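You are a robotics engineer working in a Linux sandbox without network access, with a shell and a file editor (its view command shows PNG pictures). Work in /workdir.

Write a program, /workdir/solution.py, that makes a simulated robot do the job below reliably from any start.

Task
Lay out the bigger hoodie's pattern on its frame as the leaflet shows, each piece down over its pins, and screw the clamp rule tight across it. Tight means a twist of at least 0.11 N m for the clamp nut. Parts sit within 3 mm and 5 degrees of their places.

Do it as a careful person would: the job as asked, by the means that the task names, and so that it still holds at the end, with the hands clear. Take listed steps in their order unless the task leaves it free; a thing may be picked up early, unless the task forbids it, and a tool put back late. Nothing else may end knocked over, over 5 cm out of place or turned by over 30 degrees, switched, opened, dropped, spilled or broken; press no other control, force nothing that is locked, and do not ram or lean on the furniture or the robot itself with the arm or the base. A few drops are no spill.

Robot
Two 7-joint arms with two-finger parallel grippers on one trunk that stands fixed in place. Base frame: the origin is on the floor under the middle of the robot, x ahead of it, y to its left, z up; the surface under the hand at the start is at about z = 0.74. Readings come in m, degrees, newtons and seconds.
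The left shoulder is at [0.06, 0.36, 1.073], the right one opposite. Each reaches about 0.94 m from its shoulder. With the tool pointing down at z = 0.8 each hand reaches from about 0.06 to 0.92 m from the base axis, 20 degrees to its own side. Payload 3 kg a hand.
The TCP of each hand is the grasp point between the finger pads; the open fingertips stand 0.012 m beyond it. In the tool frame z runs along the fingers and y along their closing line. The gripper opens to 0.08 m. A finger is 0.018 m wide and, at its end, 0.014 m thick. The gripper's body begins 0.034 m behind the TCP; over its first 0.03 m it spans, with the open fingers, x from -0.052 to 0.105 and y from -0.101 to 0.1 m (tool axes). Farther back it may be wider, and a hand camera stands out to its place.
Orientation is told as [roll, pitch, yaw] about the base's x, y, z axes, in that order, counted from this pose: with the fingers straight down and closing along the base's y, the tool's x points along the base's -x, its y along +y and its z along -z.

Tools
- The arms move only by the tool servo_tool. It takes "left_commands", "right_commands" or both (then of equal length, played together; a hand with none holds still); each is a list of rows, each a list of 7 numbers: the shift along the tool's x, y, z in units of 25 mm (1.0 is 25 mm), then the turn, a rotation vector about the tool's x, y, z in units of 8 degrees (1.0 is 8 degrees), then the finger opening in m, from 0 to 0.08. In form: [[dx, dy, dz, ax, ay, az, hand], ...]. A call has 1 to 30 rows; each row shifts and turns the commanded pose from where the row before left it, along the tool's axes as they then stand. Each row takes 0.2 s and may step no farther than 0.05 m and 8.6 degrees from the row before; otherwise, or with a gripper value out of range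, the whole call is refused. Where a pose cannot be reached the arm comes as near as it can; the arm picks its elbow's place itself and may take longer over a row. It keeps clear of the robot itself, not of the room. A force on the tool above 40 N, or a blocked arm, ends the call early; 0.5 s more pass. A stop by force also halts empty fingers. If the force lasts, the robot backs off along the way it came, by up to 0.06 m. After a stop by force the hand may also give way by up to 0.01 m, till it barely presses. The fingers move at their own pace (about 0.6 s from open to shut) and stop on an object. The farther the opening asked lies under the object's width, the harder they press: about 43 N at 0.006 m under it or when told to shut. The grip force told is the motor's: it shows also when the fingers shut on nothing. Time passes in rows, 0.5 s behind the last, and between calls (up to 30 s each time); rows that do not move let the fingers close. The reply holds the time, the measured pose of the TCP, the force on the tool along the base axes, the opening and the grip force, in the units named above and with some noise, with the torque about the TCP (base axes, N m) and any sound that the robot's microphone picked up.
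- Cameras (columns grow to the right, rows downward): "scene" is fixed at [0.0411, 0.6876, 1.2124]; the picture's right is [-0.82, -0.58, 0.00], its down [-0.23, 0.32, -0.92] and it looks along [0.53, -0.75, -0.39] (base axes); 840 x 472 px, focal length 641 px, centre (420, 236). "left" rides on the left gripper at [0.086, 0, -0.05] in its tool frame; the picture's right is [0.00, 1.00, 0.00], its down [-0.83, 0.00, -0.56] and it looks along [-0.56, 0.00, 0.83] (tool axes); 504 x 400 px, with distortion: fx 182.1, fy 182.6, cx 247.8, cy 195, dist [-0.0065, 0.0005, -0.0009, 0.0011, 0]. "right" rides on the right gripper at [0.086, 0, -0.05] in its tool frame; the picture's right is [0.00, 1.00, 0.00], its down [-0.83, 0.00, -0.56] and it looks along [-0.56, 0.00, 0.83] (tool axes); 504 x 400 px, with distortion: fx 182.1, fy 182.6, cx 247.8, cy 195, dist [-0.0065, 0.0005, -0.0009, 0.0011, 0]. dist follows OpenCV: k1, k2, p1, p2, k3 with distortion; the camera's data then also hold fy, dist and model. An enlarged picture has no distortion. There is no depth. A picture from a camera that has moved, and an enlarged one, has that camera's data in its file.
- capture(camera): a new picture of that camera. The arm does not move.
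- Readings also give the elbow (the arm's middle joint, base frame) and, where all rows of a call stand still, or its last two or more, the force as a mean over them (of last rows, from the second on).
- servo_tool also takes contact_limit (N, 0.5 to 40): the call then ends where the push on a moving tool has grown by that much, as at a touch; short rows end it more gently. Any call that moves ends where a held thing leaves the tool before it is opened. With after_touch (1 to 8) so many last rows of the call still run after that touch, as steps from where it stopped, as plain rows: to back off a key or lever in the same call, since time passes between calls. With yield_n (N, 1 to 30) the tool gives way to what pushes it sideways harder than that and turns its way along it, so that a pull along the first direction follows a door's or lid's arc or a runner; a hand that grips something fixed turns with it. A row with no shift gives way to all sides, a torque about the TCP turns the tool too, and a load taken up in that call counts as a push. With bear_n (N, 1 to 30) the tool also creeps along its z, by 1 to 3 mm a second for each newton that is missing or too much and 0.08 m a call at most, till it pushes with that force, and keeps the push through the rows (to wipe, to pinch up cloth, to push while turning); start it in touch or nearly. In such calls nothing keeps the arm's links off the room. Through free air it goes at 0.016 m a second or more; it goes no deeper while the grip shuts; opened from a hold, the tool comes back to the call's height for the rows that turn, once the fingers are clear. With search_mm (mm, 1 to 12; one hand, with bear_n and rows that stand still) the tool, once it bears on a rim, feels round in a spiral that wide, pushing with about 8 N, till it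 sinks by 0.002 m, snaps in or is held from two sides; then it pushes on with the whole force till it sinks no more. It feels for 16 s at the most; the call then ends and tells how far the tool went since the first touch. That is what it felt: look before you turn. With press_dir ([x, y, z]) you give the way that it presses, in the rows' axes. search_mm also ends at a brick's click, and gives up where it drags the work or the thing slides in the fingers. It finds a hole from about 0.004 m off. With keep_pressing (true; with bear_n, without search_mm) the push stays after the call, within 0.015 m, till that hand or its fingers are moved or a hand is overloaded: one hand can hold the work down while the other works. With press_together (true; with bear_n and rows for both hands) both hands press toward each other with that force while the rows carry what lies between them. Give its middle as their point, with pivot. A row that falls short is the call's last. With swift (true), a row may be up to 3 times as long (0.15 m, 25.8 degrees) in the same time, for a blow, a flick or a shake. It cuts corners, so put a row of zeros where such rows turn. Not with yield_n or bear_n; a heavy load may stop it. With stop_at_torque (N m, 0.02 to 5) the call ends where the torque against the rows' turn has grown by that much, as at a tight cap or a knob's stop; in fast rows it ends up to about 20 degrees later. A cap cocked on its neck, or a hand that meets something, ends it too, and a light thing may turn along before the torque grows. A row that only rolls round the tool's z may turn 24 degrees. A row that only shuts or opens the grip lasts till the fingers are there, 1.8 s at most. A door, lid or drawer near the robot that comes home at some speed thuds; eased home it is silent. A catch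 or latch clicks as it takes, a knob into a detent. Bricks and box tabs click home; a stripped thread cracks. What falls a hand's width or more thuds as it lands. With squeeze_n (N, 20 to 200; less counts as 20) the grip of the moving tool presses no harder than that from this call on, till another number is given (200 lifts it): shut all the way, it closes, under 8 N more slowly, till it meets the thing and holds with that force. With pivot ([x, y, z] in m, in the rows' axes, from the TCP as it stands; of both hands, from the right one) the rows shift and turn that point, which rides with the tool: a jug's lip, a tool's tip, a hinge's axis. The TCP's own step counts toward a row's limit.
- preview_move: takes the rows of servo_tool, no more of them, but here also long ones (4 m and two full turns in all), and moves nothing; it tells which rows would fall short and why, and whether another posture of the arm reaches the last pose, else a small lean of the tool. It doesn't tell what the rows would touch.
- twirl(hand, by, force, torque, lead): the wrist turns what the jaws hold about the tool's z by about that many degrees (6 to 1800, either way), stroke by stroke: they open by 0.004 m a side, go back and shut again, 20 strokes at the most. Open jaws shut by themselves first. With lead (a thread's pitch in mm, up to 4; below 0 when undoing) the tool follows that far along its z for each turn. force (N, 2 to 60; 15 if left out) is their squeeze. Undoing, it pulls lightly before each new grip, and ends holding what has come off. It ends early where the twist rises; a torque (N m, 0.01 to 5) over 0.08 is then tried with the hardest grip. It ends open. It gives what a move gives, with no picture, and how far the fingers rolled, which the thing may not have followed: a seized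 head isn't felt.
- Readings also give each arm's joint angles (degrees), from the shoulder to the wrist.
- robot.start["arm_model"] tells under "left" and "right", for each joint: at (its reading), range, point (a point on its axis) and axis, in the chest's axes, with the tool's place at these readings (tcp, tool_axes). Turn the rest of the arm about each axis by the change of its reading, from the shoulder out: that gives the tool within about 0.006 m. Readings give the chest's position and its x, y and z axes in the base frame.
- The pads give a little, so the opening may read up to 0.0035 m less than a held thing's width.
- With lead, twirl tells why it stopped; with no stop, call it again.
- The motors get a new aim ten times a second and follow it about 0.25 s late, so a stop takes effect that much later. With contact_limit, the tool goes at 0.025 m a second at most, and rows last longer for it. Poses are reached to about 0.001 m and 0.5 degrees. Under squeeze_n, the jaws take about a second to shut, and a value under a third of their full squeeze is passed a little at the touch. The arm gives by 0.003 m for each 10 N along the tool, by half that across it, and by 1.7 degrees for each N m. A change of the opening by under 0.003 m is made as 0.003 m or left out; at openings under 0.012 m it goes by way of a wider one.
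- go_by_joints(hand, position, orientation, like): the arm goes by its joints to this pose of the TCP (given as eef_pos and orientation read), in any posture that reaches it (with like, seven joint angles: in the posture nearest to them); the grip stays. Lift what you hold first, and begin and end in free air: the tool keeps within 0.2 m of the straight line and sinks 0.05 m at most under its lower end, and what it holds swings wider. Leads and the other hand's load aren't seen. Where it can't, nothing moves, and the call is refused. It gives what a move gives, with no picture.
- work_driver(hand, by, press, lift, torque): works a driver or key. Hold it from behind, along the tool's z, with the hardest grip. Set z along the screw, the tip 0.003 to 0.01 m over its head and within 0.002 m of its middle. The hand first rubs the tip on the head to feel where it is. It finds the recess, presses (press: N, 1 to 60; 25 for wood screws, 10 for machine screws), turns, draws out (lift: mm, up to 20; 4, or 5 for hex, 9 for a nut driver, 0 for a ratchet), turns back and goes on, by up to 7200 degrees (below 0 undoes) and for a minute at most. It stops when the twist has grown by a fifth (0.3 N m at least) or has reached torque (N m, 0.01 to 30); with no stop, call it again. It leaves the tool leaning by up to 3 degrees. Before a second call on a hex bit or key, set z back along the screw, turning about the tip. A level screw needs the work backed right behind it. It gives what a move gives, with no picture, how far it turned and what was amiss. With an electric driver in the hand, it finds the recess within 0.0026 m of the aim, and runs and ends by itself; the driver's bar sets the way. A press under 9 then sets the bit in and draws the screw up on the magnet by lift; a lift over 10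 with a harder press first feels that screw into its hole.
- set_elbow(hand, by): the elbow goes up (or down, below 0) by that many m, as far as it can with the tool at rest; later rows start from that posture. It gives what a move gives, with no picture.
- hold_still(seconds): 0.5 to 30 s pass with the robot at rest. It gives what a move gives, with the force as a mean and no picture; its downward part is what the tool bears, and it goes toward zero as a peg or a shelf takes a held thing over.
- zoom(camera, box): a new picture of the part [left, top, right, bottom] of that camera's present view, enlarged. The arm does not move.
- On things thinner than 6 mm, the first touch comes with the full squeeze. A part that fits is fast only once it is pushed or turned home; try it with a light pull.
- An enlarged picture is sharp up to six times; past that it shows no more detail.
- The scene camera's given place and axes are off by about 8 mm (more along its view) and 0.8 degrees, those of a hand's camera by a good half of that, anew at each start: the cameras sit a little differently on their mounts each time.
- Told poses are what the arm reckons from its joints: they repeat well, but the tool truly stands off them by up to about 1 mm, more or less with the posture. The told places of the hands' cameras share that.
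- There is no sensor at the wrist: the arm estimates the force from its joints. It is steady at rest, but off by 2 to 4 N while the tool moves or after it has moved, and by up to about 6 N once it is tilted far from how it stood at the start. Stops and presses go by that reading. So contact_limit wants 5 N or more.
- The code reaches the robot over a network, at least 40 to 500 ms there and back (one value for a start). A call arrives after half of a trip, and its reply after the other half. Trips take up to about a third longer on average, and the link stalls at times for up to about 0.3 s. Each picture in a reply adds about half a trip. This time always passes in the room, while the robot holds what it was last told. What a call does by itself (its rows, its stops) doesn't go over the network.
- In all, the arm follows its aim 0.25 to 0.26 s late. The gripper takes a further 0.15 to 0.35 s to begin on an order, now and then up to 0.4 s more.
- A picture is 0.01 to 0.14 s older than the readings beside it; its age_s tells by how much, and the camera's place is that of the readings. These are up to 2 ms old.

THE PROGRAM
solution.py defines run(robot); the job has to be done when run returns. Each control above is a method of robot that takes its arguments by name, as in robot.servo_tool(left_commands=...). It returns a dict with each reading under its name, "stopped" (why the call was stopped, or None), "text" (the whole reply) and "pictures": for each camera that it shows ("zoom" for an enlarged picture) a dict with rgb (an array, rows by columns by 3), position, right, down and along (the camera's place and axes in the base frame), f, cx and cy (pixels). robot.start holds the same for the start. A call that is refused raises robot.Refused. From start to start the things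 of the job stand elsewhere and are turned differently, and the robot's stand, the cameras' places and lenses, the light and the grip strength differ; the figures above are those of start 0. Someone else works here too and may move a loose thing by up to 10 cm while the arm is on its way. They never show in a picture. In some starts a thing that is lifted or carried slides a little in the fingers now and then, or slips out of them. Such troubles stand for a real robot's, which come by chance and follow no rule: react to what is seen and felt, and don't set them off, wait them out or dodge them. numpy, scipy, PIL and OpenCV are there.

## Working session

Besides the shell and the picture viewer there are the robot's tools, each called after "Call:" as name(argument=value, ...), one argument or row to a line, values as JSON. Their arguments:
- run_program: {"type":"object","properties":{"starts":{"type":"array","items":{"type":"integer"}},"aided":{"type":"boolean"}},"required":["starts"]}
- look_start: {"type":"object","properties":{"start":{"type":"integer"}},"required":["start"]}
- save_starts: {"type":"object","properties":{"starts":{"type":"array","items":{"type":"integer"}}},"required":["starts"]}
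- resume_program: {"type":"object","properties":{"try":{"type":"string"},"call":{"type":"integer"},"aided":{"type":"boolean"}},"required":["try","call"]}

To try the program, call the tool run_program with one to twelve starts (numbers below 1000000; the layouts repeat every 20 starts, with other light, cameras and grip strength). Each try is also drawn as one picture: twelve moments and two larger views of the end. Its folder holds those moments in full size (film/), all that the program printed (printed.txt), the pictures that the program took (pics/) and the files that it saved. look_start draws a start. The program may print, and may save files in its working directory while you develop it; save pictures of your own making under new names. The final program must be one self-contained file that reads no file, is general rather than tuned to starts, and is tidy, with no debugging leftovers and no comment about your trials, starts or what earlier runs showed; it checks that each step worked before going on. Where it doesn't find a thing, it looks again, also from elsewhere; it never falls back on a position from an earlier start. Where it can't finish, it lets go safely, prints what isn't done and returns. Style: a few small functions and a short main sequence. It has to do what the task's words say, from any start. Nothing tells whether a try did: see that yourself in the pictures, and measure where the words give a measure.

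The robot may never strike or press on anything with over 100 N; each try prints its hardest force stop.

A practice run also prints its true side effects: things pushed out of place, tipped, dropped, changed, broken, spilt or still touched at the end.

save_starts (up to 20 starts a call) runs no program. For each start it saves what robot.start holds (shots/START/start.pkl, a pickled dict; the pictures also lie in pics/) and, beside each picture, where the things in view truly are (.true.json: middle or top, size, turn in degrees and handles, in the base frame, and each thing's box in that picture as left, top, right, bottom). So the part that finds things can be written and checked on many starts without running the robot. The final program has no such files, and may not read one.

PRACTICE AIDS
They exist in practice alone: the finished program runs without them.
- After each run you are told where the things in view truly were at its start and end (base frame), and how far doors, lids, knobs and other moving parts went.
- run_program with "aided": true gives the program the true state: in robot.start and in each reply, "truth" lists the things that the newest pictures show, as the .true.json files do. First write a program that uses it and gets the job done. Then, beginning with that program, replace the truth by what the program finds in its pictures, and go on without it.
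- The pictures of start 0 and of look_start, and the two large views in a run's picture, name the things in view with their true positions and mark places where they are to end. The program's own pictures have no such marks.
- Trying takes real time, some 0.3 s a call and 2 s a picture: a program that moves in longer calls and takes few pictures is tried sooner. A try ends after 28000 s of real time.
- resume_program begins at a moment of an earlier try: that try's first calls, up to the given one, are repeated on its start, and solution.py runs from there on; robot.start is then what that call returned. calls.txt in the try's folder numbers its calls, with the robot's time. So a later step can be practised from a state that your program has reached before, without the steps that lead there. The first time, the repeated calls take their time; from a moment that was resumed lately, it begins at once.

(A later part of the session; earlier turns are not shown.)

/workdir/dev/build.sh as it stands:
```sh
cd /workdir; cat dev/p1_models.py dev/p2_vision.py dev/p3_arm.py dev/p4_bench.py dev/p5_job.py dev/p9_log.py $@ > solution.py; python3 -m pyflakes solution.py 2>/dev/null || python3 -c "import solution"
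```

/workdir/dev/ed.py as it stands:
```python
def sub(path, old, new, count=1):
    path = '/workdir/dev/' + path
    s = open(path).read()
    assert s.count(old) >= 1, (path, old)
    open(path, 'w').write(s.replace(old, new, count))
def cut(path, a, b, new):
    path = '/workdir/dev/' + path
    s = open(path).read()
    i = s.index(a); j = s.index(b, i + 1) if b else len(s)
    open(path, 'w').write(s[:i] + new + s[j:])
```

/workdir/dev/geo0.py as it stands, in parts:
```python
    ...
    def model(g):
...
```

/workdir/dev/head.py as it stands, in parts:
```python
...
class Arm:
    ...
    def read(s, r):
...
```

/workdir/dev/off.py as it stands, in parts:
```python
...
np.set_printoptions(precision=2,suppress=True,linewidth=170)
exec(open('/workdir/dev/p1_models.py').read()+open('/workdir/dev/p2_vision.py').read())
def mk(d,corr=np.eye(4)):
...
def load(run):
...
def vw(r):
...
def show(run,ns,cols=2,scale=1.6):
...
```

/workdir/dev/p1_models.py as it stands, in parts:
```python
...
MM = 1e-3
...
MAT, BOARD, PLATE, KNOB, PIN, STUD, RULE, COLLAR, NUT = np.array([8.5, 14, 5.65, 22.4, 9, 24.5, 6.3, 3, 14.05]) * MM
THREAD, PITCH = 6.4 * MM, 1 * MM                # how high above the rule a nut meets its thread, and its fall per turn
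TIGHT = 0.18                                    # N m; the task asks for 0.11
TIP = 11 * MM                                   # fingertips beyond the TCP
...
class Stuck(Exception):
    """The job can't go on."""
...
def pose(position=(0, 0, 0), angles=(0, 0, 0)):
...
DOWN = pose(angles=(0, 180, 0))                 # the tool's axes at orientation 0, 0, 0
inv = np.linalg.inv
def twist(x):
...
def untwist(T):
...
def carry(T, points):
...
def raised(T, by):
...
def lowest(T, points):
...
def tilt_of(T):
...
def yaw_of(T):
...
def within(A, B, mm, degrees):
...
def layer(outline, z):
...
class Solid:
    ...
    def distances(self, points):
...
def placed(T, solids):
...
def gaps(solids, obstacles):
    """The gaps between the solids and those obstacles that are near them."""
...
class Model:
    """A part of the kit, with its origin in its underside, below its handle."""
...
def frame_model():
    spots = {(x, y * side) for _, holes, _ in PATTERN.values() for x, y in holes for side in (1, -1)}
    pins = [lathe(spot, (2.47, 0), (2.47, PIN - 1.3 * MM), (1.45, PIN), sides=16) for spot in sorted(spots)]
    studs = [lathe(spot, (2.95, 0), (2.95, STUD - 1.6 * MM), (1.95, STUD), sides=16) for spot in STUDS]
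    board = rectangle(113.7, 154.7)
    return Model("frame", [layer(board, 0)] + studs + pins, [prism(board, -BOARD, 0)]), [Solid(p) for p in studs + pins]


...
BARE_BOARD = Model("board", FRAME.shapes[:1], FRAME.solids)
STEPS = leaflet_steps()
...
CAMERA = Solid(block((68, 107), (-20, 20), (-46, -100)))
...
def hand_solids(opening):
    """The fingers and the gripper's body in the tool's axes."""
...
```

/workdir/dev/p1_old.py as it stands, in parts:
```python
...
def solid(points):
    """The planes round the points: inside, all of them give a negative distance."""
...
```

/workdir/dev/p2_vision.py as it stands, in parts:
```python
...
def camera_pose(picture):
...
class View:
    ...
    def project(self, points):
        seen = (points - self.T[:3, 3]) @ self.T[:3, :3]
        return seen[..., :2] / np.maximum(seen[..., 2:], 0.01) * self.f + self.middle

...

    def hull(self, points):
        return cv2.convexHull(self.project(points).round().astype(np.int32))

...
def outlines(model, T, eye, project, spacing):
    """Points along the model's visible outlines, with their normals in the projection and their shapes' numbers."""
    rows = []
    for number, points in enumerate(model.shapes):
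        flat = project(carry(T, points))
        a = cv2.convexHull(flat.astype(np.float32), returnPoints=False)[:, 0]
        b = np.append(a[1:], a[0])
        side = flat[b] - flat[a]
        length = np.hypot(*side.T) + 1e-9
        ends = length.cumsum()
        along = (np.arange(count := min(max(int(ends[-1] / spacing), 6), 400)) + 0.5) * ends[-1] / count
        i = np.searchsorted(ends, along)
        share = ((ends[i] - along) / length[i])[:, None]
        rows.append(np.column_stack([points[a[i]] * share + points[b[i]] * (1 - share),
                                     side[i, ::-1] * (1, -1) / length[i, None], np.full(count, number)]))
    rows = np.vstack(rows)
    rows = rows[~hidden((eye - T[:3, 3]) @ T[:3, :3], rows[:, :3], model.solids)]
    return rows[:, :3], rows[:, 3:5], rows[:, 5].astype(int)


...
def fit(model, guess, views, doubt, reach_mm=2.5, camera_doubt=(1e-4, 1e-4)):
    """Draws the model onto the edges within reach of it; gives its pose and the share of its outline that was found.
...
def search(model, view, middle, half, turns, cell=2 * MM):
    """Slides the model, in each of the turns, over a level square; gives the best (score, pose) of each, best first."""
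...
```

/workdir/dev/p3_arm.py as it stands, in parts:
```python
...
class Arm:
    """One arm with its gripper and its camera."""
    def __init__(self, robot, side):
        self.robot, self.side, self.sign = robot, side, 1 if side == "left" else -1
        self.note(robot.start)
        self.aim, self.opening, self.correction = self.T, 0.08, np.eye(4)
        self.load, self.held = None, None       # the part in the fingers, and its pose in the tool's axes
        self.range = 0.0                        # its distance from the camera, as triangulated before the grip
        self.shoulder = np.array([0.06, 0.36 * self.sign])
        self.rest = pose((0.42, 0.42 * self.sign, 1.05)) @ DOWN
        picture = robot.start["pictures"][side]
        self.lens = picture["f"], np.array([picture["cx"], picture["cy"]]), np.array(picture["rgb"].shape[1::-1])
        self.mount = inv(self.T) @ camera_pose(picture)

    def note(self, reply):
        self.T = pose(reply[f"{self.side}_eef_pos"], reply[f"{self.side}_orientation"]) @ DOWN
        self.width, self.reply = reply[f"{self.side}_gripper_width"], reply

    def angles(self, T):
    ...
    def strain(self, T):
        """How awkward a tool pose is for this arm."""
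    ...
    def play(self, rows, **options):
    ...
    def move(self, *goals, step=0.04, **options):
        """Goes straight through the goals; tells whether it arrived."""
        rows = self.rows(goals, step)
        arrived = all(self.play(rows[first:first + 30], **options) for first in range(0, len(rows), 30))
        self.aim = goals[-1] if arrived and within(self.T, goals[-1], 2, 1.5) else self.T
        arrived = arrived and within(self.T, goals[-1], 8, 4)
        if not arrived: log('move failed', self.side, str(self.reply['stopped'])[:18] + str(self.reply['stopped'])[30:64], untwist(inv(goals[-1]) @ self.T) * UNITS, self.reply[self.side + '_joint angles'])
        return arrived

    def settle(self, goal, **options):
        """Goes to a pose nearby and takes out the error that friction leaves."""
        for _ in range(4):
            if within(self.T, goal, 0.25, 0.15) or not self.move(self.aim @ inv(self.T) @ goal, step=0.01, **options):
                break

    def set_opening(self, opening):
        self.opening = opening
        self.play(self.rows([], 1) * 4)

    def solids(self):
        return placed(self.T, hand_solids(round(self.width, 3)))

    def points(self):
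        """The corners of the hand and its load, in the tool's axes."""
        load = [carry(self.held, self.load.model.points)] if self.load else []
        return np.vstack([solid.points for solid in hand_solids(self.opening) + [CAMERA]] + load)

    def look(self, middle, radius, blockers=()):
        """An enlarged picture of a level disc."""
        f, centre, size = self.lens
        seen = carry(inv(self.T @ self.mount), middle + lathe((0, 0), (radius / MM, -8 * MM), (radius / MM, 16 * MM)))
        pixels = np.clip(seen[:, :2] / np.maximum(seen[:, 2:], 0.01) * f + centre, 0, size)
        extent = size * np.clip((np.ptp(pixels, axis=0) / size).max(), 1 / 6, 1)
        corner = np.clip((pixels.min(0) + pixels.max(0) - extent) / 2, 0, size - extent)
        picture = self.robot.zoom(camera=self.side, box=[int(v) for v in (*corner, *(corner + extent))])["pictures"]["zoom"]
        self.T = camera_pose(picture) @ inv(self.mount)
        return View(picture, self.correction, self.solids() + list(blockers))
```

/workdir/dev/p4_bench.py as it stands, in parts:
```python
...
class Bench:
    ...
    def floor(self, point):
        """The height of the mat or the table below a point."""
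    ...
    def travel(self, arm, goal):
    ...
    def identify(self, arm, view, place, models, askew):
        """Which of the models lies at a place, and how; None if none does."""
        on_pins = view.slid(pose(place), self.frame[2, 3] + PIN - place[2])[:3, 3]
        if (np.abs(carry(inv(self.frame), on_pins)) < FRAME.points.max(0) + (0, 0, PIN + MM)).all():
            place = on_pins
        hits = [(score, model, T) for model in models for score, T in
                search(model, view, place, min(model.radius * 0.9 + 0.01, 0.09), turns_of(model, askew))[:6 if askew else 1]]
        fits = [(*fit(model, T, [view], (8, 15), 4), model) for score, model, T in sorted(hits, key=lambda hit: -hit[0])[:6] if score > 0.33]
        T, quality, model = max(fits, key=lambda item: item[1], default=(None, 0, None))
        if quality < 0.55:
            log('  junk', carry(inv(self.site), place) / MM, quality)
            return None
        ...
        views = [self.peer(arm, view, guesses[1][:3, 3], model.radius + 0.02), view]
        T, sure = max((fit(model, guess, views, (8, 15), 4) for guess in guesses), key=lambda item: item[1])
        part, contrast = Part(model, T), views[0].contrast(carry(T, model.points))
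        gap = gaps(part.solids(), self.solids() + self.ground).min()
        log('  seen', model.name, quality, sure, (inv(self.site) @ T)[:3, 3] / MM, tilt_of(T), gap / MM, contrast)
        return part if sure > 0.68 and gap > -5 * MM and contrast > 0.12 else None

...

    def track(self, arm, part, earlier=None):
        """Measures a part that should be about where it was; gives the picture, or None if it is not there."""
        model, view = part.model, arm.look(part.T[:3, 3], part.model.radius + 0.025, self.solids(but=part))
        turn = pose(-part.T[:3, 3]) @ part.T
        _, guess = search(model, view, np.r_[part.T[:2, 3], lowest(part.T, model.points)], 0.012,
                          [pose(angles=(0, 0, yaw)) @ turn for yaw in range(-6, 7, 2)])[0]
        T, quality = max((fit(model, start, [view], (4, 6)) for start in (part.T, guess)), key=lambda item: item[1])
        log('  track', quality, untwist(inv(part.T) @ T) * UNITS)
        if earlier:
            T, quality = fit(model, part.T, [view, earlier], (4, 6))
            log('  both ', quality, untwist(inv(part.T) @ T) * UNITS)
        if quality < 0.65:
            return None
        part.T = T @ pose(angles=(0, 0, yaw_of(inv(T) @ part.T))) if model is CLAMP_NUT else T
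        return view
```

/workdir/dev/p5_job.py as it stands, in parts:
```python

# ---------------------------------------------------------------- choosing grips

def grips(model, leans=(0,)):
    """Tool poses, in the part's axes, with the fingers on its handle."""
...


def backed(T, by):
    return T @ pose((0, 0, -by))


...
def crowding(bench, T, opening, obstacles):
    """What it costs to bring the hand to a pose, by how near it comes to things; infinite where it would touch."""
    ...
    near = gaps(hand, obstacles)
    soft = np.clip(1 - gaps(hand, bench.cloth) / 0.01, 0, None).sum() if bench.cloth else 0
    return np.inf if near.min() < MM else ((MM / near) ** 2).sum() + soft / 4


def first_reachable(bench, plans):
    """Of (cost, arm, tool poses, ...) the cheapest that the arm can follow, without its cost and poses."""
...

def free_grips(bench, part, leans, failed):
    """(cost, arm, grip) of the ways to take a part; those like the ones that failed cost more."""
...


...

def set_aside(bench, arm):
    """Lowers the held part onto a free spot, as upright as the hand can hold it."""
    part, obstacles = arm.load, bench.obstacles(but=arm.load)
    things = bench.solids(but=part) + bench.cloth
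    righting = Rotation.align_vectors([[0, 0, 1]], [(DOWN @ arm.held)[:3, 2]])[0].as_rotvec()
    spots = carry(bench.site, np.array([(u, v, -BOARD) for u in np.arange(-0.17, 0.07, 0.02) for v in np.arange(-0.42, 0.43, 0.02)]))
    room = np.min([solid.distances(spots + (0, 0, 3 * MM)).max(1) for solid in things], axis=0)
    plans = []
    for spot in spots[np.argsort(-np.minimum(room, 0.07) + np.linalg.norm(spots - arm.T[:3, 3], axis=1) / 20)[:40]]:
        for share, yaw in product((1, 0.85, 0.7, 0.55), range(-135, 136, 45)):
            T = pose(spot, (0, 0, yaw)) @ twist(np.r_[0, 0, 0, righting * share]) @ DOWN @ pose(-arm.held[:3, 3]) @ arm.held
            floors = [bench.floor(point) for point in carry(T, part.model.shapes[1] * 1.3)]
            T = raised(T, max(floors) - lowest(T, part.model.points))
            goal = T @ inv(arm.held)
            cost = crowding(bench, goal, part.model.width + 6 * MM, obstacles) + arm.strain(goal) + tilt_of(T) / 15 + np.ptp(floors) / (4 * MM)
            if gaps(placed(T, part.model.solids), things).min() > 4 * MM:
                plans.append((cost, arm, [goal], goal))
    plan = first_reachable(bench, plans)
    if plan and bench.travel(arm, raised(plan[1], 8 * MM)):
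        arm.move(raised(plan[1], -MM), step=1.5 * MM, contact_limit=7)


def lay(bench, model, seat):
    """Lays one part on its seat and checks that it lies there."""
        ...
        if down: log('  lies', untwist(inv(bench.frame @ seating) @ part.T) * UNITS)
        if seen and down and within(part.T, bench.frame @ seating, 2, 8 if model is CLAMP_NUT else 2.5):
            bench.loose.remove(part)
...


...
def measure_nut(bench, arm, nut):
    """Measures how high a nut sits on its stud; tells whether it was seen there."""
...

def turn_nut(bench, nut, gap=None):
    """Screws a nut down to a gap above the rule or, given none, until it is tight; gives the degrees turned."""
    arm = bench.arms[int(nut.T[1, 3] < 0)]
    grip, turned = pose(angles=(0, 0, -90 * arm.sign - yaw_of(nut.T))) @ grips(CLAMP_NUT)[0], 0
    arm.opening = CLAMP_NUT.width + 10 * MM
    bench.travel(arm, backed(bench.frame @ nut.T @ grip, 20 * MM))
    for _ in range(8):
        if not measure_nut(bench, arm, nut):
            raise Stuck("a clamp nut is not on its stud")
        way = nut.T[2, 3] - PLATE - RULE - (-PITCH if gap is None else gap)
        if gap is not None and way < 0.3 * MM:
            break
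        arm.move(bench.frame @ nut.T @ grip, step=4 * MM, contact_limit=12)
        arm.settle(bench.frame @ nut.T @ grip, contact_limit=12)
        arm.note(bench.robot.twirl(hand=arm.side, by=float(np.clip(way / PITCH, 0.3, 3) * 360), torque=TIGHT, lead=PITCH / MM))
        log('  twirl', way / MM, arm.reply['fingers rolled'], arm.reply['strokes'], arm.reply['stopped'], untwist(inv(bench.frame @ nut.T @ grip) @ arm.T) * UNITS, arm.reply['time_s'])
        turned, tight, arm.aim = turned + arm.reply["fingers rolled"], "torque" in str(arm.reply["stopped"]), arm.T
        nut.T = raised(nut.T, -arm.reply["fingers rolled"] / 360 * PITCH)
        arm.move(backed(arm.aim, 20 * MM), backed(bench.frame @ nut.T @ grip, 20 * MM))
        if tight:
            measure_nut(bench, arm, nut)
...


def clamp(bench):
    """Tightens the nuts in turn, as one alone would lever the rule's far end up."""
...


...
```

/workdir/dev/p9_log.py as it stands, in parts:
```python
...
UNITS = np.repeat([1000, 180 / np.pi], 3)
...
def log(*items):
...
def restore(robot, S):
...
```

```bash
cd /workdir
cat > dev/sum.py <<'P'
import sys,glob,re,os
def summary(run, tail=4):
    L=open(run+'/log.txt').read().splitlines()
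    heads=[i for i,l in enumerate(L) if re.match(r'-?\d+ (hood|neck|centre|front|yoke|hem|side|cuff|sleeve|clamp)',l)]+[len(L)]
    cps=[l for l in L if 'CHECKPOINT' in l]
    print('==',os.path.basename(run),open(run+'/printed.txt').read().strip()[-150:],'| attempts',len(heads)-1,'| survey',cps[0] if cps else None,'| last',cps[-1] if cps else None)
    for a,b in zip(heads,heads[1:]):
        seg=L[a:b]
        if any('CHECKPOINT' in l for l in seg): continue
        # up to the first sign of trouble
        keep=[l for l in seg if not ('  frame' in l and float(l.split()[2])>0.65 and float(l.split()[3])>0.4) and '  junk' not in l]
        k=next((i for i,l in enumerate(keep) if i>1 and ('  plan' in l or '  seen' in l)),len(keep))
        print(seg[0], '|', keep[1][keep[1].index('plan'):][:60] if len(keep)>1 and 'plan' in keep[1] else '')
        for l in keep[max(2,k-tail):k]: print('     ',re.sub(r'\s+',' ',l)[:105])
for a in sys.argv[1].split(','):
    for run in sorted(glob.glob(f'/workdir/runs/{a}*')): summary(run,int(sys.argv[2]) if len(sys.argv)>2 else 2)
P
python3 dev/sum.py 019 2 | cut -c1-150; grep -h "  down" runs/019*/log.txt runs/014*/log.txt | tr -d '[' | awk '{n++; if ($5>2) b++} END {print n" descents, "b+0" blocked"}'
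```

```text
== 019_start1 Not done: a clamp nut does not go down | attempts 36 | survey 65 CHECKPOINT 0 call 128 | last 540 CHECKPOINT turned call 1818
93 front 315.60 | plan 0.43 right ([0.2 0.2 37.2] [-0.0 -0.1 40.2])
      104 track 0.62 [-0.2 -1.1 0.9 1.4 0.4 -0.0]
      105 lies [0.3 0.1 0.1 -0.0 0.1 0.2]
107 front 367.80 | plan 0.43 left ([-0.3 0.8 30.5] [0.0 0.1 30.1])
      109 both 0.60 [0.2 0.1 -0.5 0.1 -0.3 -0.0]
      110 track 0.75 [-0.2 -0.0 -0.1 -0.1 -0.1 -0.0]
111 front 377.50 | plan 0.45 left ([-0.7 -0.1 -99.6] [0.0 0.1 -99.6])
      122 held 0.81 [1.0 0.1 0.3 -0.4 0.1 0.3] [0.5 -0.7 22.7] -0.30
      123 miss [2.0 0.3 0.7]
132 front 456.50 | plan 0.31 left ([0.1 -0.1 -9.8] [0.1 -0.1 -109.9])
      143 held 0.84 [0.9 -0.4 -0.0 0.0 -0.1 -0.1] [-0.6 -0.5 22.7] 0.38
      144 miss [2.8 0.4 1.1]
153 front 536.00 | plan 0.38 left ([0.6 0.3 -39.2] [0.1 -0.0 -149.8])
      172 held 0.92 [1.2 -0.8 -0.4 -0.0 0.0 -0.1] [0.4 -0.5 24.0] 0.90
      173 miss [1.5 1.8 0.6]
181 front 632.70 | plan 0.32 left ([-0.5 -0.1 40.0] [0.1 -0.1 -109.9])
      192 held 0.90 [1.4 -0.0 -0.2 -0.0 -0.0 -0.0] [-0.3 -0.6 22.6] 0.40
      193 miss [1.8 0.2 0.4]
233 hood half 833.20 | plan 1.32 left ([0.2 0.2 6.8] [0.0 0.1 -129.9])
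      260 held 0.95 [1.2 -0.3 0.0 -0.0 0.0 -0.0] [-0.7 -0.5 23.0] 0.70
      261 miss [1.5 1.6 0.4]
279 yoke 1008.40 | plan 0.71 left ([-0.2 -0.3 -117.6] [-0.1 -0.1 -109.6])
      307 move failed left stopped in row 6 (the force on the tool changed by a [-1.0 0.0 -9.0 -0.1 0.0 -0.3] (
      307 down [-0.5 -0.4 8.5 0.3 -0.4 0.2] (-1.10 -0.40 0.70)
309 yoke 1114.70 | plan 0.62 left ([-0.0 -0.2 0.6] [0.1 -0.1 -109.9])
      320 held 0.95 [1.7 0.2 0.4 -0.3 0.0 -0.0] [1.1 -0.7 21.9] -0.92
      321 miss [1.6 0.2 1.1]
391 sleeve 1468.60 | plan 0.32 left ([-0.5 -0.0 16.5] [0.1 -0.0 20.2])
      398 track 0.76 [-1.6 -0.5 1.6 -0.7 0.3 -0.2]
      399 lies [-1.6 -0.8 2.5 -1.1 0.3 -0.1]
399 sleeve 1505.60 | plan 0.41 left ([-0.9 0.6 20.2] [0.1 -0.0 20.3])
      408 track 0.76 [-1.2 -0.5 1.2 -1.1 0.4 -0.6]
      409 lies [-1.4 -0.6 2.2 -1.1 0.2 -0.4]
409 sleeve 1540.60 | plan 0.51 left ([-1.0 -0.3 -30.0] [0.1 0.0 -29.7])
      423 move failed left stopped in row 6 (the force on the tool changed by a [-0.1 -0.5 -8.6 0.3 -0.1 0.0] (
      423 down [-0.9 -0.5 9.1 0.4 0.4 -0.2] (-0.10 2.00 1.00)
427 sleeve 1619.00 | plan 0.31 left ([-0.0 -0.9 40.6] [-0.1 -0.1 10.1])
      440 track 0.86 [-0.8 -0.3 0.6 -0.7 0.1 -0.4]
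      441 lies [-1.1 -0.5 1.7 -0.9 0.3 -0.3]
443 sleeve 1672.70 | plan 0.61 left ([-0.6 -0.6 -140.1] [-0.0 -0.1 -139.7])
      444 track 0.63 [0.4 1.7 1.5 -1.6 -0.4 0.2]
      445 track 0.70 [0.1 1.1 1.7 -1.0 -0.4 0.2]
476 clamp nut 1810.60 | plan 0.28 left ([-0.0 0.2 -9.1] [-0.1 0.1 20.3])
      481 held 0.96 [-0.0 0.0 -0.2 0.0 -0.0 -0.1] [0.1 -0.5 16.2] -0.18
      482 frame 0.00 0.77 [0.0 0.2 -0.3 0.1 0.0 0.0]
484 clamp nut 1857.30 | plan 0.27 left ([0.0 0.6 0.1] [-0.1 -0.2 20.1])
      489 held 0.95 [-0.2 0.1 0.6 0.1 -0.0 0.6] [0.8 -0.5 16.3] -0.55
      490 frame 0.00 0.82 [-0.0 -0.2 -0.1 0.1 0.1 -0.1]
494 clamp nut 1910.50 | plan 0.28 left ([-0.8 -0.0 -43.6] [-0.1 -0.2 20.1])
      499 held 0.94 [0.0 -0.2 -0.1 -0.0 -0.0 -0.2] [0.1 -0.6 16.8] 0.41
      500 frame 0.00 0.84 [0.1 -0.2 -0.1 0.1 -0.0 -0.0]
== 019_start9 Not done: the cuff is not laid | attempts 31 | survey 66 CHECKPOINT 0 call 132 | last 414 CHECKPOINT 12 call 1373
150 yoke 510.20 | plan 0.77 left ([0.2 0.2 -117.9] [0.1 -0.0 -109.9])
      169 held 0.93 [1.1 -0.8 0.1 -0.1 0.8 -0.4] [0.4 -0.8 21.8] -0.58
      170 miss [2.0 1.5 0.4]
172 yoke 592.70 | plan 0.65 left ([0.0 -0.4 0.4] [0.1 -0.1 -110.0])
      183 held 0.90 [1.2 -1.0 0.2 -0.0 -0.0 0.1] [1.0 -0.8 22.4] -0.61
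      184 miss [1.6 1.0 0.3]
186 yoke 655.20 | plan 0.74 left ([-0.2 -0.3 30.1] [0.0 -0.1 -80.0])
      212 move failed left stopped in row 7 (the force on the tool changed by a [-0.9 -0.1 -8.4 0.3 0.2 0.1] (-
      212 down [0.2 -0.3 8.6 0.2 0.2 0.2] (-0.50 -0.50 -0.50)
216 yoke 769.50 | plan 0.65 left ([-0.1 -0.2 -29.3] [0.1 -0.1 -110.0])
      242 move failed left stopped in row 6 (the force on the tool changed by a [0.1 0.2 -8.6 0.2 -0.1 0.2] (-1
      242 down [-0.1 0.2 8.6 0.1 0.2 0.0] (0.20 0.20 -0.40)
246 yoke 877.30 | plan 0.90 left ([0.2 -0.1 60.6] [-0.0 -0.1 -50.0])
      270 move failed left stopped in row 7 (the force on the tool changed by a [-0.3 0.1 -8.2 0.2 -0.1 0.0] (-
      270 down [-0.3 -0.1 8.0 -0.0 0.1 0.0] (-0.50 0.40 0.00)
274 yoke 982.20 | plan 0.66 left ([-0.1 0.1 -60.5] [0.1 -0.1 -110.0])
      285 held 0.91 [0.9 -0.8 0.3 0.1 0.0 -0.0] [1.3 -0.8 22.4] -1.10
      286 miss [1.1 1.8 0.4]
290 yoke 1049.80 | plan 0.98 left ([0.0 0.0 -80.3] [0.1 0.1 -190.0])
      301 held 0.93 [0.4 -1.5 0.2 -0.0 -0.1 -0.0] [0.4 -0.6 22.8] -0.63
      302 miss [0.4 1.6 0.4]
306 yoke 1122.30 | plan 0.80 left ([-0.0 -0.1 89.8] [0.1 -0.1 -100.0])
      327 held 0.84 [0.9 -0.6 0.0 0.3 -0.2 -0.0] [0.9 -0.7 22.2] -0.39
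      328 miss [1.2 1.5 0.4]
332 yoke 1225.10 | plan 0.89 left ([0.1 0.0 -29.6] [0.1 -0.0 -130.0])
      360 move failed left stopped in row 7 (the force on the tool changed by a [-0.0 -0.1 -7.6 0.1 0.2 -0.3] (
      360 down [0.3 0.1 8.7 0.1 -0.0 0.1] (-0.90 -0.60 0.60)
414 cuff 1554.30 | 
417 cuff 1565.70 | 
420 cuff 1573.90 | 
423 cuff 1582.00 | 
426 cuff 1590.20 | 
429 cuff 1598.20 | 
432 cuff 1606.40 | 
435 cuff 1614.60 | 
438 cuff 1622.70 | 
441 cuff 1630.90 | 
89 descents, 37 blocked
```

```bash
cd /workdir/dev && python3 - <<'P'
from ed import *
sub('p3_arm.py', '''        self.note(robot.start)
''', '''        self.bias = np.zeros(3)                 # from the told place of the tool to that which its camera's place gives
        self.note(robot.start)
''')
sub('p3_arm.py', '''        self.T = pose(reply[f"{self.side}_eef_pos"], reply[f"{self.side}_orientation"]) @ DOWN
        self.width, self.reply = reply[f"{self.side}_gripper_width"], reply
''', '''        self.told = pose(reply[f"{self.side}_eef_pos"], reply[f"{self.side}_orientation"]) @ DOWN
        self.T, self.width, self.reply = pose(self.bias) @ self.told, reply[f"{self.side}_gripper_width"], reply
''')
sub('p3_arm.py', '''        self.aim = goals[-1] if arrived and within(self.T, goals[-1], 2, 1.5) else self.T
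        arrived = arrived and within(self.T, goals[-1], 8, 4)
''', '''        self.aim = goals[-1] if arrived and within(self.told, goals[-1], 2.5, 1.5) else self.told
        arrived = arrived and within(self.told, goals[-1], 8, 4)
''')
cut('p3_arm.py', '    def settle(', '    def set_opening', '''    def settle(self, goal, **options):
        """Goes to a pose nearby and takes out the error that friction leaves."""
        for _ in range(5):
            miss = np.abs(untwist(inv(goal) @ self.T))
            if (miss < np.r_[0.35 * MM, 0.35 * MM, 0.7 * MM, np.radians([0.5, 0.5, 0.25])]).all():
                break
            if not self.move(self.aim @ inv(self.T) @ goal, step=0.01, **options):
                break

    def twirl(self, turns):
        """Screws on what is between the fingers and turns the wrist back; gives the turns made and whether it is tight."""
        before = self.reply[f"{self.side}_joint angles"][6]
        reply = self.robot.twirl(hand=self.side, by=360 * float(turns), torque=TIGHT, lead=PITCH / MM)
        back = (reply[f"{self.side}_joint angles"][6] - before) * self.sign
        self.play([[0, 0, 0, 0, 0, back / 8 / 16, self.opening]] * 16)
        log('  twirl', turns, reply['fingers rolled'], reply['strokes'], reply['stopped'], back, untwist(inv(self.aim) @ self.told) * UNITS, reply['time_s'])
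        self.aim = self.told
        return reply["fingers rolled"] / 360, "torque asked" in str(reply["stopped"])

''')
sub('p3_arm.py', '''        self.T = camera_pose(picture) @ inv(self.mount)
''', '''        self.T = camera_pose(picture) @ inv(self.mount)
        self.bias = self.T[:3, 3] - self.told[:3, 3]
''')
# outlines: leave out points far outside the picture
sub('p2_vision.py', 'np.maximum(seen[..., 2:], 0.01) * self.f + self.middle', 'np.maximum(seen[..., 2:], 4 * MM) * self.f + self.middle')
sub('p2_vision.py', '''        a = cv2.convexHull(flat.astype(np.float32), returnPoints=False)[:, 0]
''', '''        ahead = np.flatnonzero(np.abs(flat).max(1) < 2000)
        if len(ahead) < 3:
            continue
        a = ahead[cv2.convexHull(flat[ahead].astype(np.float32), returnPoints=False)[:, 0]]
''')
sub('p2_vision.py', '''    rows = []
    for number, points in enumerate(model.shapes):''', '''    rows = [np.zeros((0, 6))]
    for number, points in enumerate(model.shapes):''')
sub('p1_models.py', '''    return Model("frame", [layer(board, 0)] + studs''', '''    rim = np.linspace(board, np.roll(board, 1, axis=0), 20, endpoint=False).reshape(-1, 2)
    return Model("frame", [layer(rim, 0)] + studs''')
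P
cat > t17.py <<'P'
import sys; sys.path.insert(0,'/workdir/dev')
from off import *
R=load('019_start1')
for n in (480,482,490,500,510,97,105):
    rs=[r for r in R if r['n']==n]; v=vw(rs[0]); F=rs[0]['guess']
    T,_=fit(BARE_BOARD,F,[v],(3,.5),14); T,o=fit(BARE_BOARD,T,[v],(3,.5),4); T,p=fit(FRAME,T,[v],(3,1.5),1.5)
    print(n,round(o,2),round(p,2),untwist(inv(rs[-1]['T'])@T)*np.repeat([1000,57.3],3), round(rs[-1]['q'],2))
show('019_start9',[416,419],2,1.3)
P
python3 t17.py; grep -A8 "CHECKPOINT 12" ../runs/019_start9/log.txt | cut -c1-150; grep "seen cuff" ../runs/019_start9/log.txt | head -3
```

```text
480 0.95 0.74 [ 0.    0.01 -0.   -0.    0.01  0.01] 0.74
482 0.96 0.81 [ 0.02  0.   -0.02 -0.   -0.02  0.01] 0.77
490 1.0 0.81 [ 0.05  0.01  0.04 -0.06 -0.04  0.04] 0.82
500 0.93 0.82 [ 0.01 -0.03 -0.01 -0.04  0.01  0.01] 0.84
510 0.94 0.8 [-0.01 -0.02 -0.08  0.03  0.01 -0.01] 0.8
97 1.0 0.93 [ 0.   -0.   -0.02 -0.01  0.    0.  ] 0.93
105 1.0 0.93 [-0.    0.01  0.   -0.01 -0.01 -0.  ] 0.93
414 CHECKPOINT 12 call 1373
414 cuff 1554.30
415   junk [152.3 381.2 -18.2] 0
417   seen cuff 0.89 0.76 [153.0 369.2 -12.0] 106.10 -1.67 0.17
417 cuff 1565.70
418   junk [151.0 381.2 -18.2] 0
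420   seen cuff 0.90 0.85 [152.2 369.2 -10.8] 106.38 -0.56 0.17
420 cuff 1573.90
421   junk [152.2 381.2 -18.2] 0
52   seen cuff 0.92 0.86 [-36.0 -300.1 -13.9] 0.26 0.08 0.57
62   seen cuff 0.61 0.42 [79.7 122.6 20.2] 59.51 9.82 0.10
66   seen cuff 0.94 0.83 [152.3 369.2 -10.7] 106.20 -0.37 0.17
```

View /workdir/tmp/a.png

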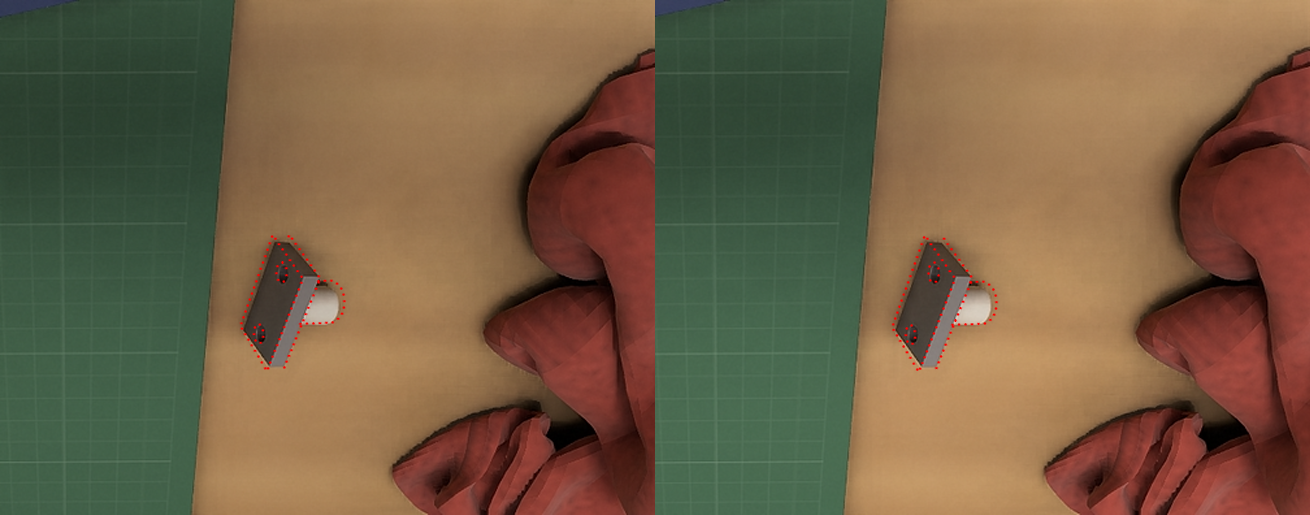

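```bash
cd /workdir/dev && python3 - <<'P'
from ed import *
cut('p5_job.py', 'def grips(', 'def backed', '''def grips(model, leans=(0,), depths=(6,)):
    """Tool poses, in the part's axes, with the fingertips so many mm past a point in its handle."""
    return [pose((0, 0, model.grip_height + 6 * MM), (0, lean, yaw)) @ pose((0, 0, TIP - depth * MM)) @ DOWN
            for lean in leans for depth in depths for yaw in range(0, 360, 180 if model is CLAMP_RULE else 10)]


''')
cut('p5_job.py', 'def free_grips(', '# ------', '''def free_grips(bench, part, choice, failed):
    """(cost, arm, grip) of the ways to take a part; those like the ones that failed cost more."""
    around = bench.obstacles(but=part) + part.solids()[:-1]
    for grip in choice:
        T = part.T @ grip
        if tilt_of(T @ DOWN) < 65 and (cost := crowding(bench, T, part.model.width + 9 * MM, around)) < 10:
            for arm in bench.arms:
                yield cost + arm.strain(T) + sum(arm is a and within(T, pose_, 15, 25) for a, pose_ in failed), arm, grip


def righted(model, held):
    """The tool's axes in which a held part stands as upright on a floor as the hand allows."""
    turn = Rotation.align_vectors([[0, 0, 1]], [(DOWN @ held)[:3, 2]])[0].as_rotvec()
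    hand = np.vstack([solid.points for solid in hand_solids(model.width + 6 * MM) + [CAMERA]])
    ways = [twist(np.r_[0, 0, 0, turn * share]) @ DOWN for share in np.linspace(1, 0, 21)]
    return next((T for T in ways if lowest(T, hand) > lowest(T @ held, model.points) + 2.5 * MM), DOWN)


def plan_grip(bench, part, seat, failed):
    """The arm, grip and seating with which a part can be laid; failing that, without a seating, a grip to move it with."""
    model, others = part.model, bench.obstacles(but=part)
    plans = [(cost + crowding(bench, goal, model.width + 6 * MM, others) + arm.strain(goal), arm, [part.T @ grip, goal], grip, T)
             for cost, arm, grip in free_grips(bench, part, grips(model), failed)
             for T in seatings(model, seat) for goal in [bench.frame @ T @ grip]]
    return first_reachable(bench, plans) or first_reachable(bench, [
        (cost + tilt_of(grip @ DOWN) / 100 + (tilt_of(righted(model, inv(grip)) @ inv(grip)) / 45) ** 2, arm, [part.T @ grip], grip, None)
        for cost, arm, grip in free_grips(bench, part, grips(model, range(-120, 121, 10), (6, 3)), failed)])


''')
cut('p5_job.py', 'def set_aside(', 'def lay(', '''def set_aside(bench, arm):
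    """Lowers the held part onto a free spot, as upright as the hand can hold it."""
    part, obstacles = arm.load, bench.obstacles(but=arm.load)
    things = bench.solids(but=part) + bench.cloth
    spots = carry(bench.site, np.array([(u, v, -BOARD) for u in np.arange(-0.17, 0.07, 0.02) for v in np.arange(-0.42, 0.43, 0.02)]))
    room = np.min([solid.distances(spots + (0, 0, 3 * MM)).max(1) for solid in things], axis=0)
    upright, plans = righted(part.model, arm.held) @ pose(-arm.held[:3, 3]) @ arm.held, []
    for spot in spots[np.argsort(-np.minimum(room, 0.07) + np.linalg.norm(spots - arm.T[:3, 3], axis=1) / 20)[:60]]:
        for yaw in range(0, 360, 45):
            T = pose(spot, (0, 0, yaw)) @ upright
            floors = [bench.floor(point) for point in carry(T, part.model.shapes[1] * 1.3)]
            T = raised(T, max(floors) - lowest(T, part.model.points))
            goal = T @ inv(arm.held)
            if gaps(placed(T, part.model.solids), things).min() > 4 * MM:
                plans.append((crowding(bench, goal, part.model.width + 6 * MM, obstacles) + arm.strain(goal) + np.ptp(floors) / (4 * MM), arm, [goal], goal))
    plan = first_reachable(bench, plans)
    if plan and bench.travel(arm, raised(plan[1], 8 * MM)):
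        arm.move(raised(plan[1], -MM), step=1.5 * MM, contact_limit=7)


''')
P
cat > sim.py <<'P'
# offline bench from a saved state (no robot)
import sys,glob,pickle,time; sys.path.insert(0,'/workdir/dev')
import numpy as np
np.set_printoptions(precision=2,suppress=True,linewidth=170)
exec(''.join(open(f'/workdir/dev/{n}.py').read() for n in ['p1_models','p2_vision','p3_arm','p4_bench','p5_job','p9_log']))
def log(*a): print(*a)
class Fake:
    Refused=Exception
    def __init__(s):
        s.start=pickle.load(open('/workdir/shots/0/start.pkl','rb'))
    def hold_still(s,**k): return s.start
    def preview_move(s,**k): return {'text':''}
def state(run,call):
    S=pickle.load(open(sorted(glob.glob(f'/workdir/runs/{run}*'))[0]+'/states.pkl','rb'))
    b=restore(Fake(),S[call]); b.make_room=lambda a:None
    for a in b.arms: a.T=a.told=a.aim
    return b
P
cat > t18.py <<'P'
from sim import *
b=state('019_start9',1373); model,seat=STEPS[12]
for part in [p for p in b.loose if p.model is model]:
    t=time.time(); plan=plan_grip(b,part,seat,[]); print(tilt_of(part.T),time.time()-t)
    if plan and plan[2] is None:
        arm,grip,_=plan; T=part.T@grip
        print('lean',tilt_of(grip@DOWN),'left',tilt_of(righted(model,inv(grip))@inv(grip)),'gaps',np.sort(gaps(placed(T,hand_solids(.022)+[CAMERA]),b.obstacles(but=part)+part.solids()[:-1]))[:5]/MM,'cloth',np.sort(gaps(placed(T,hand_solids(.022)+[CAMERA]),b.cloth))[:4]/MM)
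        arm.load,arm.held,arm.T=part,inv(grip),T; b.travel=lambda *a:False; t=time.time(); set_aside(b,arm); print(time.time()-t)
print(carry(inv(b.site),b.cloth[0].points).min(0),carry(inv(b.site),b.cloth[0].points).max(0))
P
python3 t18.py
```

```text
  plan 0.5961293137965674 right [array([ 0.26,  0.07, 66.  ]), array([-0.05, -0.  , 79.95])]
0.26438908287397994 0.26631903648376465
  plan 4.569385009359066 left [array([   0.16,  -16.2 , -101.63])]
106.19538719019842 0.3607518672943115
lean 89.99999999999997 left 31.500000000000007 gaps [1.22 1.32 2.55 2.55 3.1 ] cloth [-30.41  37.62  48.54  49.24]
  plan 0.8212574550292666 left [array([-0. , 58.5, 90. ])]
0.5113241672515869
[ 0.07  0.43 -0.02] [0.31 0.68 0.04]
```

```bash
cd /workdir/dev && python3 - <<'P'
from ed import *
sub('p5_job.py', 'soft / 4', 'soft / 2')
sub('p4_bench.py', '''        T, sure = max((fit(model, guess, views, (8, 15), 4) for guess in guesses), key=lambda item: item[1])
''', '''        T, _ = max((fit(model, guess, views, (8, 15), 4) for guess in guesses), key=lambda item: item[1])
        sure = min(fit(model, T, [view], (2, 2))[1] for view in views)
''')
sub('p4_bench.py', 'model.name, quality, sure,', 'model.name, quality, _, sure,')
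cut('p4_bench.py', '    def track(self, arm, part', None, '''    def track(self, arm, part, earlier=None):
        """Measures a part that should be about where it was; gives the picture, or None if it is not there."""
        model, turn = part.model, pose(-part.T[:3, 3]) @ part.T
        view = arm.look(part.T[:3, 3], model.radius + 0.025, self.solids(but=part) + placed(self.frame, POSTS))
        _, guess = search(model, view, np.r_[part.T[:2, 3], lowest(part.T, model.points)], 0.012,
                          [pose(angles=(0, 0, yaw)) @ turn for yaw in range(-6, 7, 2)])[0]
        T, quality = max((fit(model, start, [view], (4, 6)) for start in (part.T, guess)), key=lambda item: item[1])
        log('  track', quality, untwist(inv(part.T) @ T) * UNITS)
        if quality < 0.55:
            return None
        if earlier and view.shows(T, part.T, 2.5, 8):
            T, _ = fit(model, part.T, [view, earlier], (4, 6))
            log('  both ', _, untwist(inv(part.T) @ T) * UNITS)
        part.T = T @ pose(angles=(0, 0, yaw_of(inv(T) @ part.T))) if model is CLAMP_NUT else T
        return view
''')
sub('p2_vision.py', '''    def hull(self, points):''', '''    def shows(self, T, expected, mm, degrees):
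        """Whether a pose taken from this picture, which tells its distance poorly, is the expected one."""
        ray, miss = expected[:3, 3] - self.T[:3, 3], (T - expected)[:3, 3]
        return within(pose(-0.65 * ray * (miss @ ray) / (ray @ ray)) @ T, expected, mm, degrees)

    def hull(self, points):''')
sub('p5_job.py', 'within(part.T, bench.frame @ seating, 2, 8 if model is CLAMP_NUT else 2.5)', 'seen.shows(part.T, bench.frame @ seating, 2, 8 if model is CLAMP_NUT else 3)')
cut('p5_job.py', 'def turn_nut(', 'def clamp(', '''def turn_nut(bench, nut, gap=None):
    """Screws a nut down to a gap above the rule or, given none, until it is tight; gives the turns made."""
    arm = bench.arms[int(nut.T[1, 3] < 0)]
    grip, turned, tight = pose(angles=(0, 0, -25 - 45 * arm.sign * 2 * 0.5 - 0 - yaw_of(nut.T))) @ grips(CLAMP_NUT)[0], 0, False
    arm.opening = CLAMP_NUT.width + 10 * MM
    for _ in range(8):
        if not (bench.travel(arm, backed(bench.frame @ nut.T @ grip, 20 * MM)) and measure_nut(bench, arm, nut)):
            raise Stuck("a clamp nut is not on its stud")
        way = nut.T[2, 3] - PLATE - RULE - (-PITCH if gap is None else gap)
        if tight or gap is not None and way < 0.3 * MM:
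            return turned
        arm.move(bench.frame @ nut.T @ grip, step=4 * MM, contact_limit=12)
        arm.settle(bench.frame @ nut.T @ grip, contact_limit=12)
        turns, tight = arm.twirl(np.clip(way / PITCH, 0.3, 3))
        nut.T, turned = raised(nut.T, -turns * PITCH), turned + turns
        arm.move(backed(arm.aim, 20 * MM))
    raise Stuck("a clamp nut does not go down")


''')
sub('p5_job.py', '-25 - 45 * arm.sign * 2 * 0.5 - 0 - yaw_of(nut.T)', '25 - 65 * arm.sign - yaw_of(nut.T)')
P
cd ..; sh dev/build.sh
```

```text
(no output)
```

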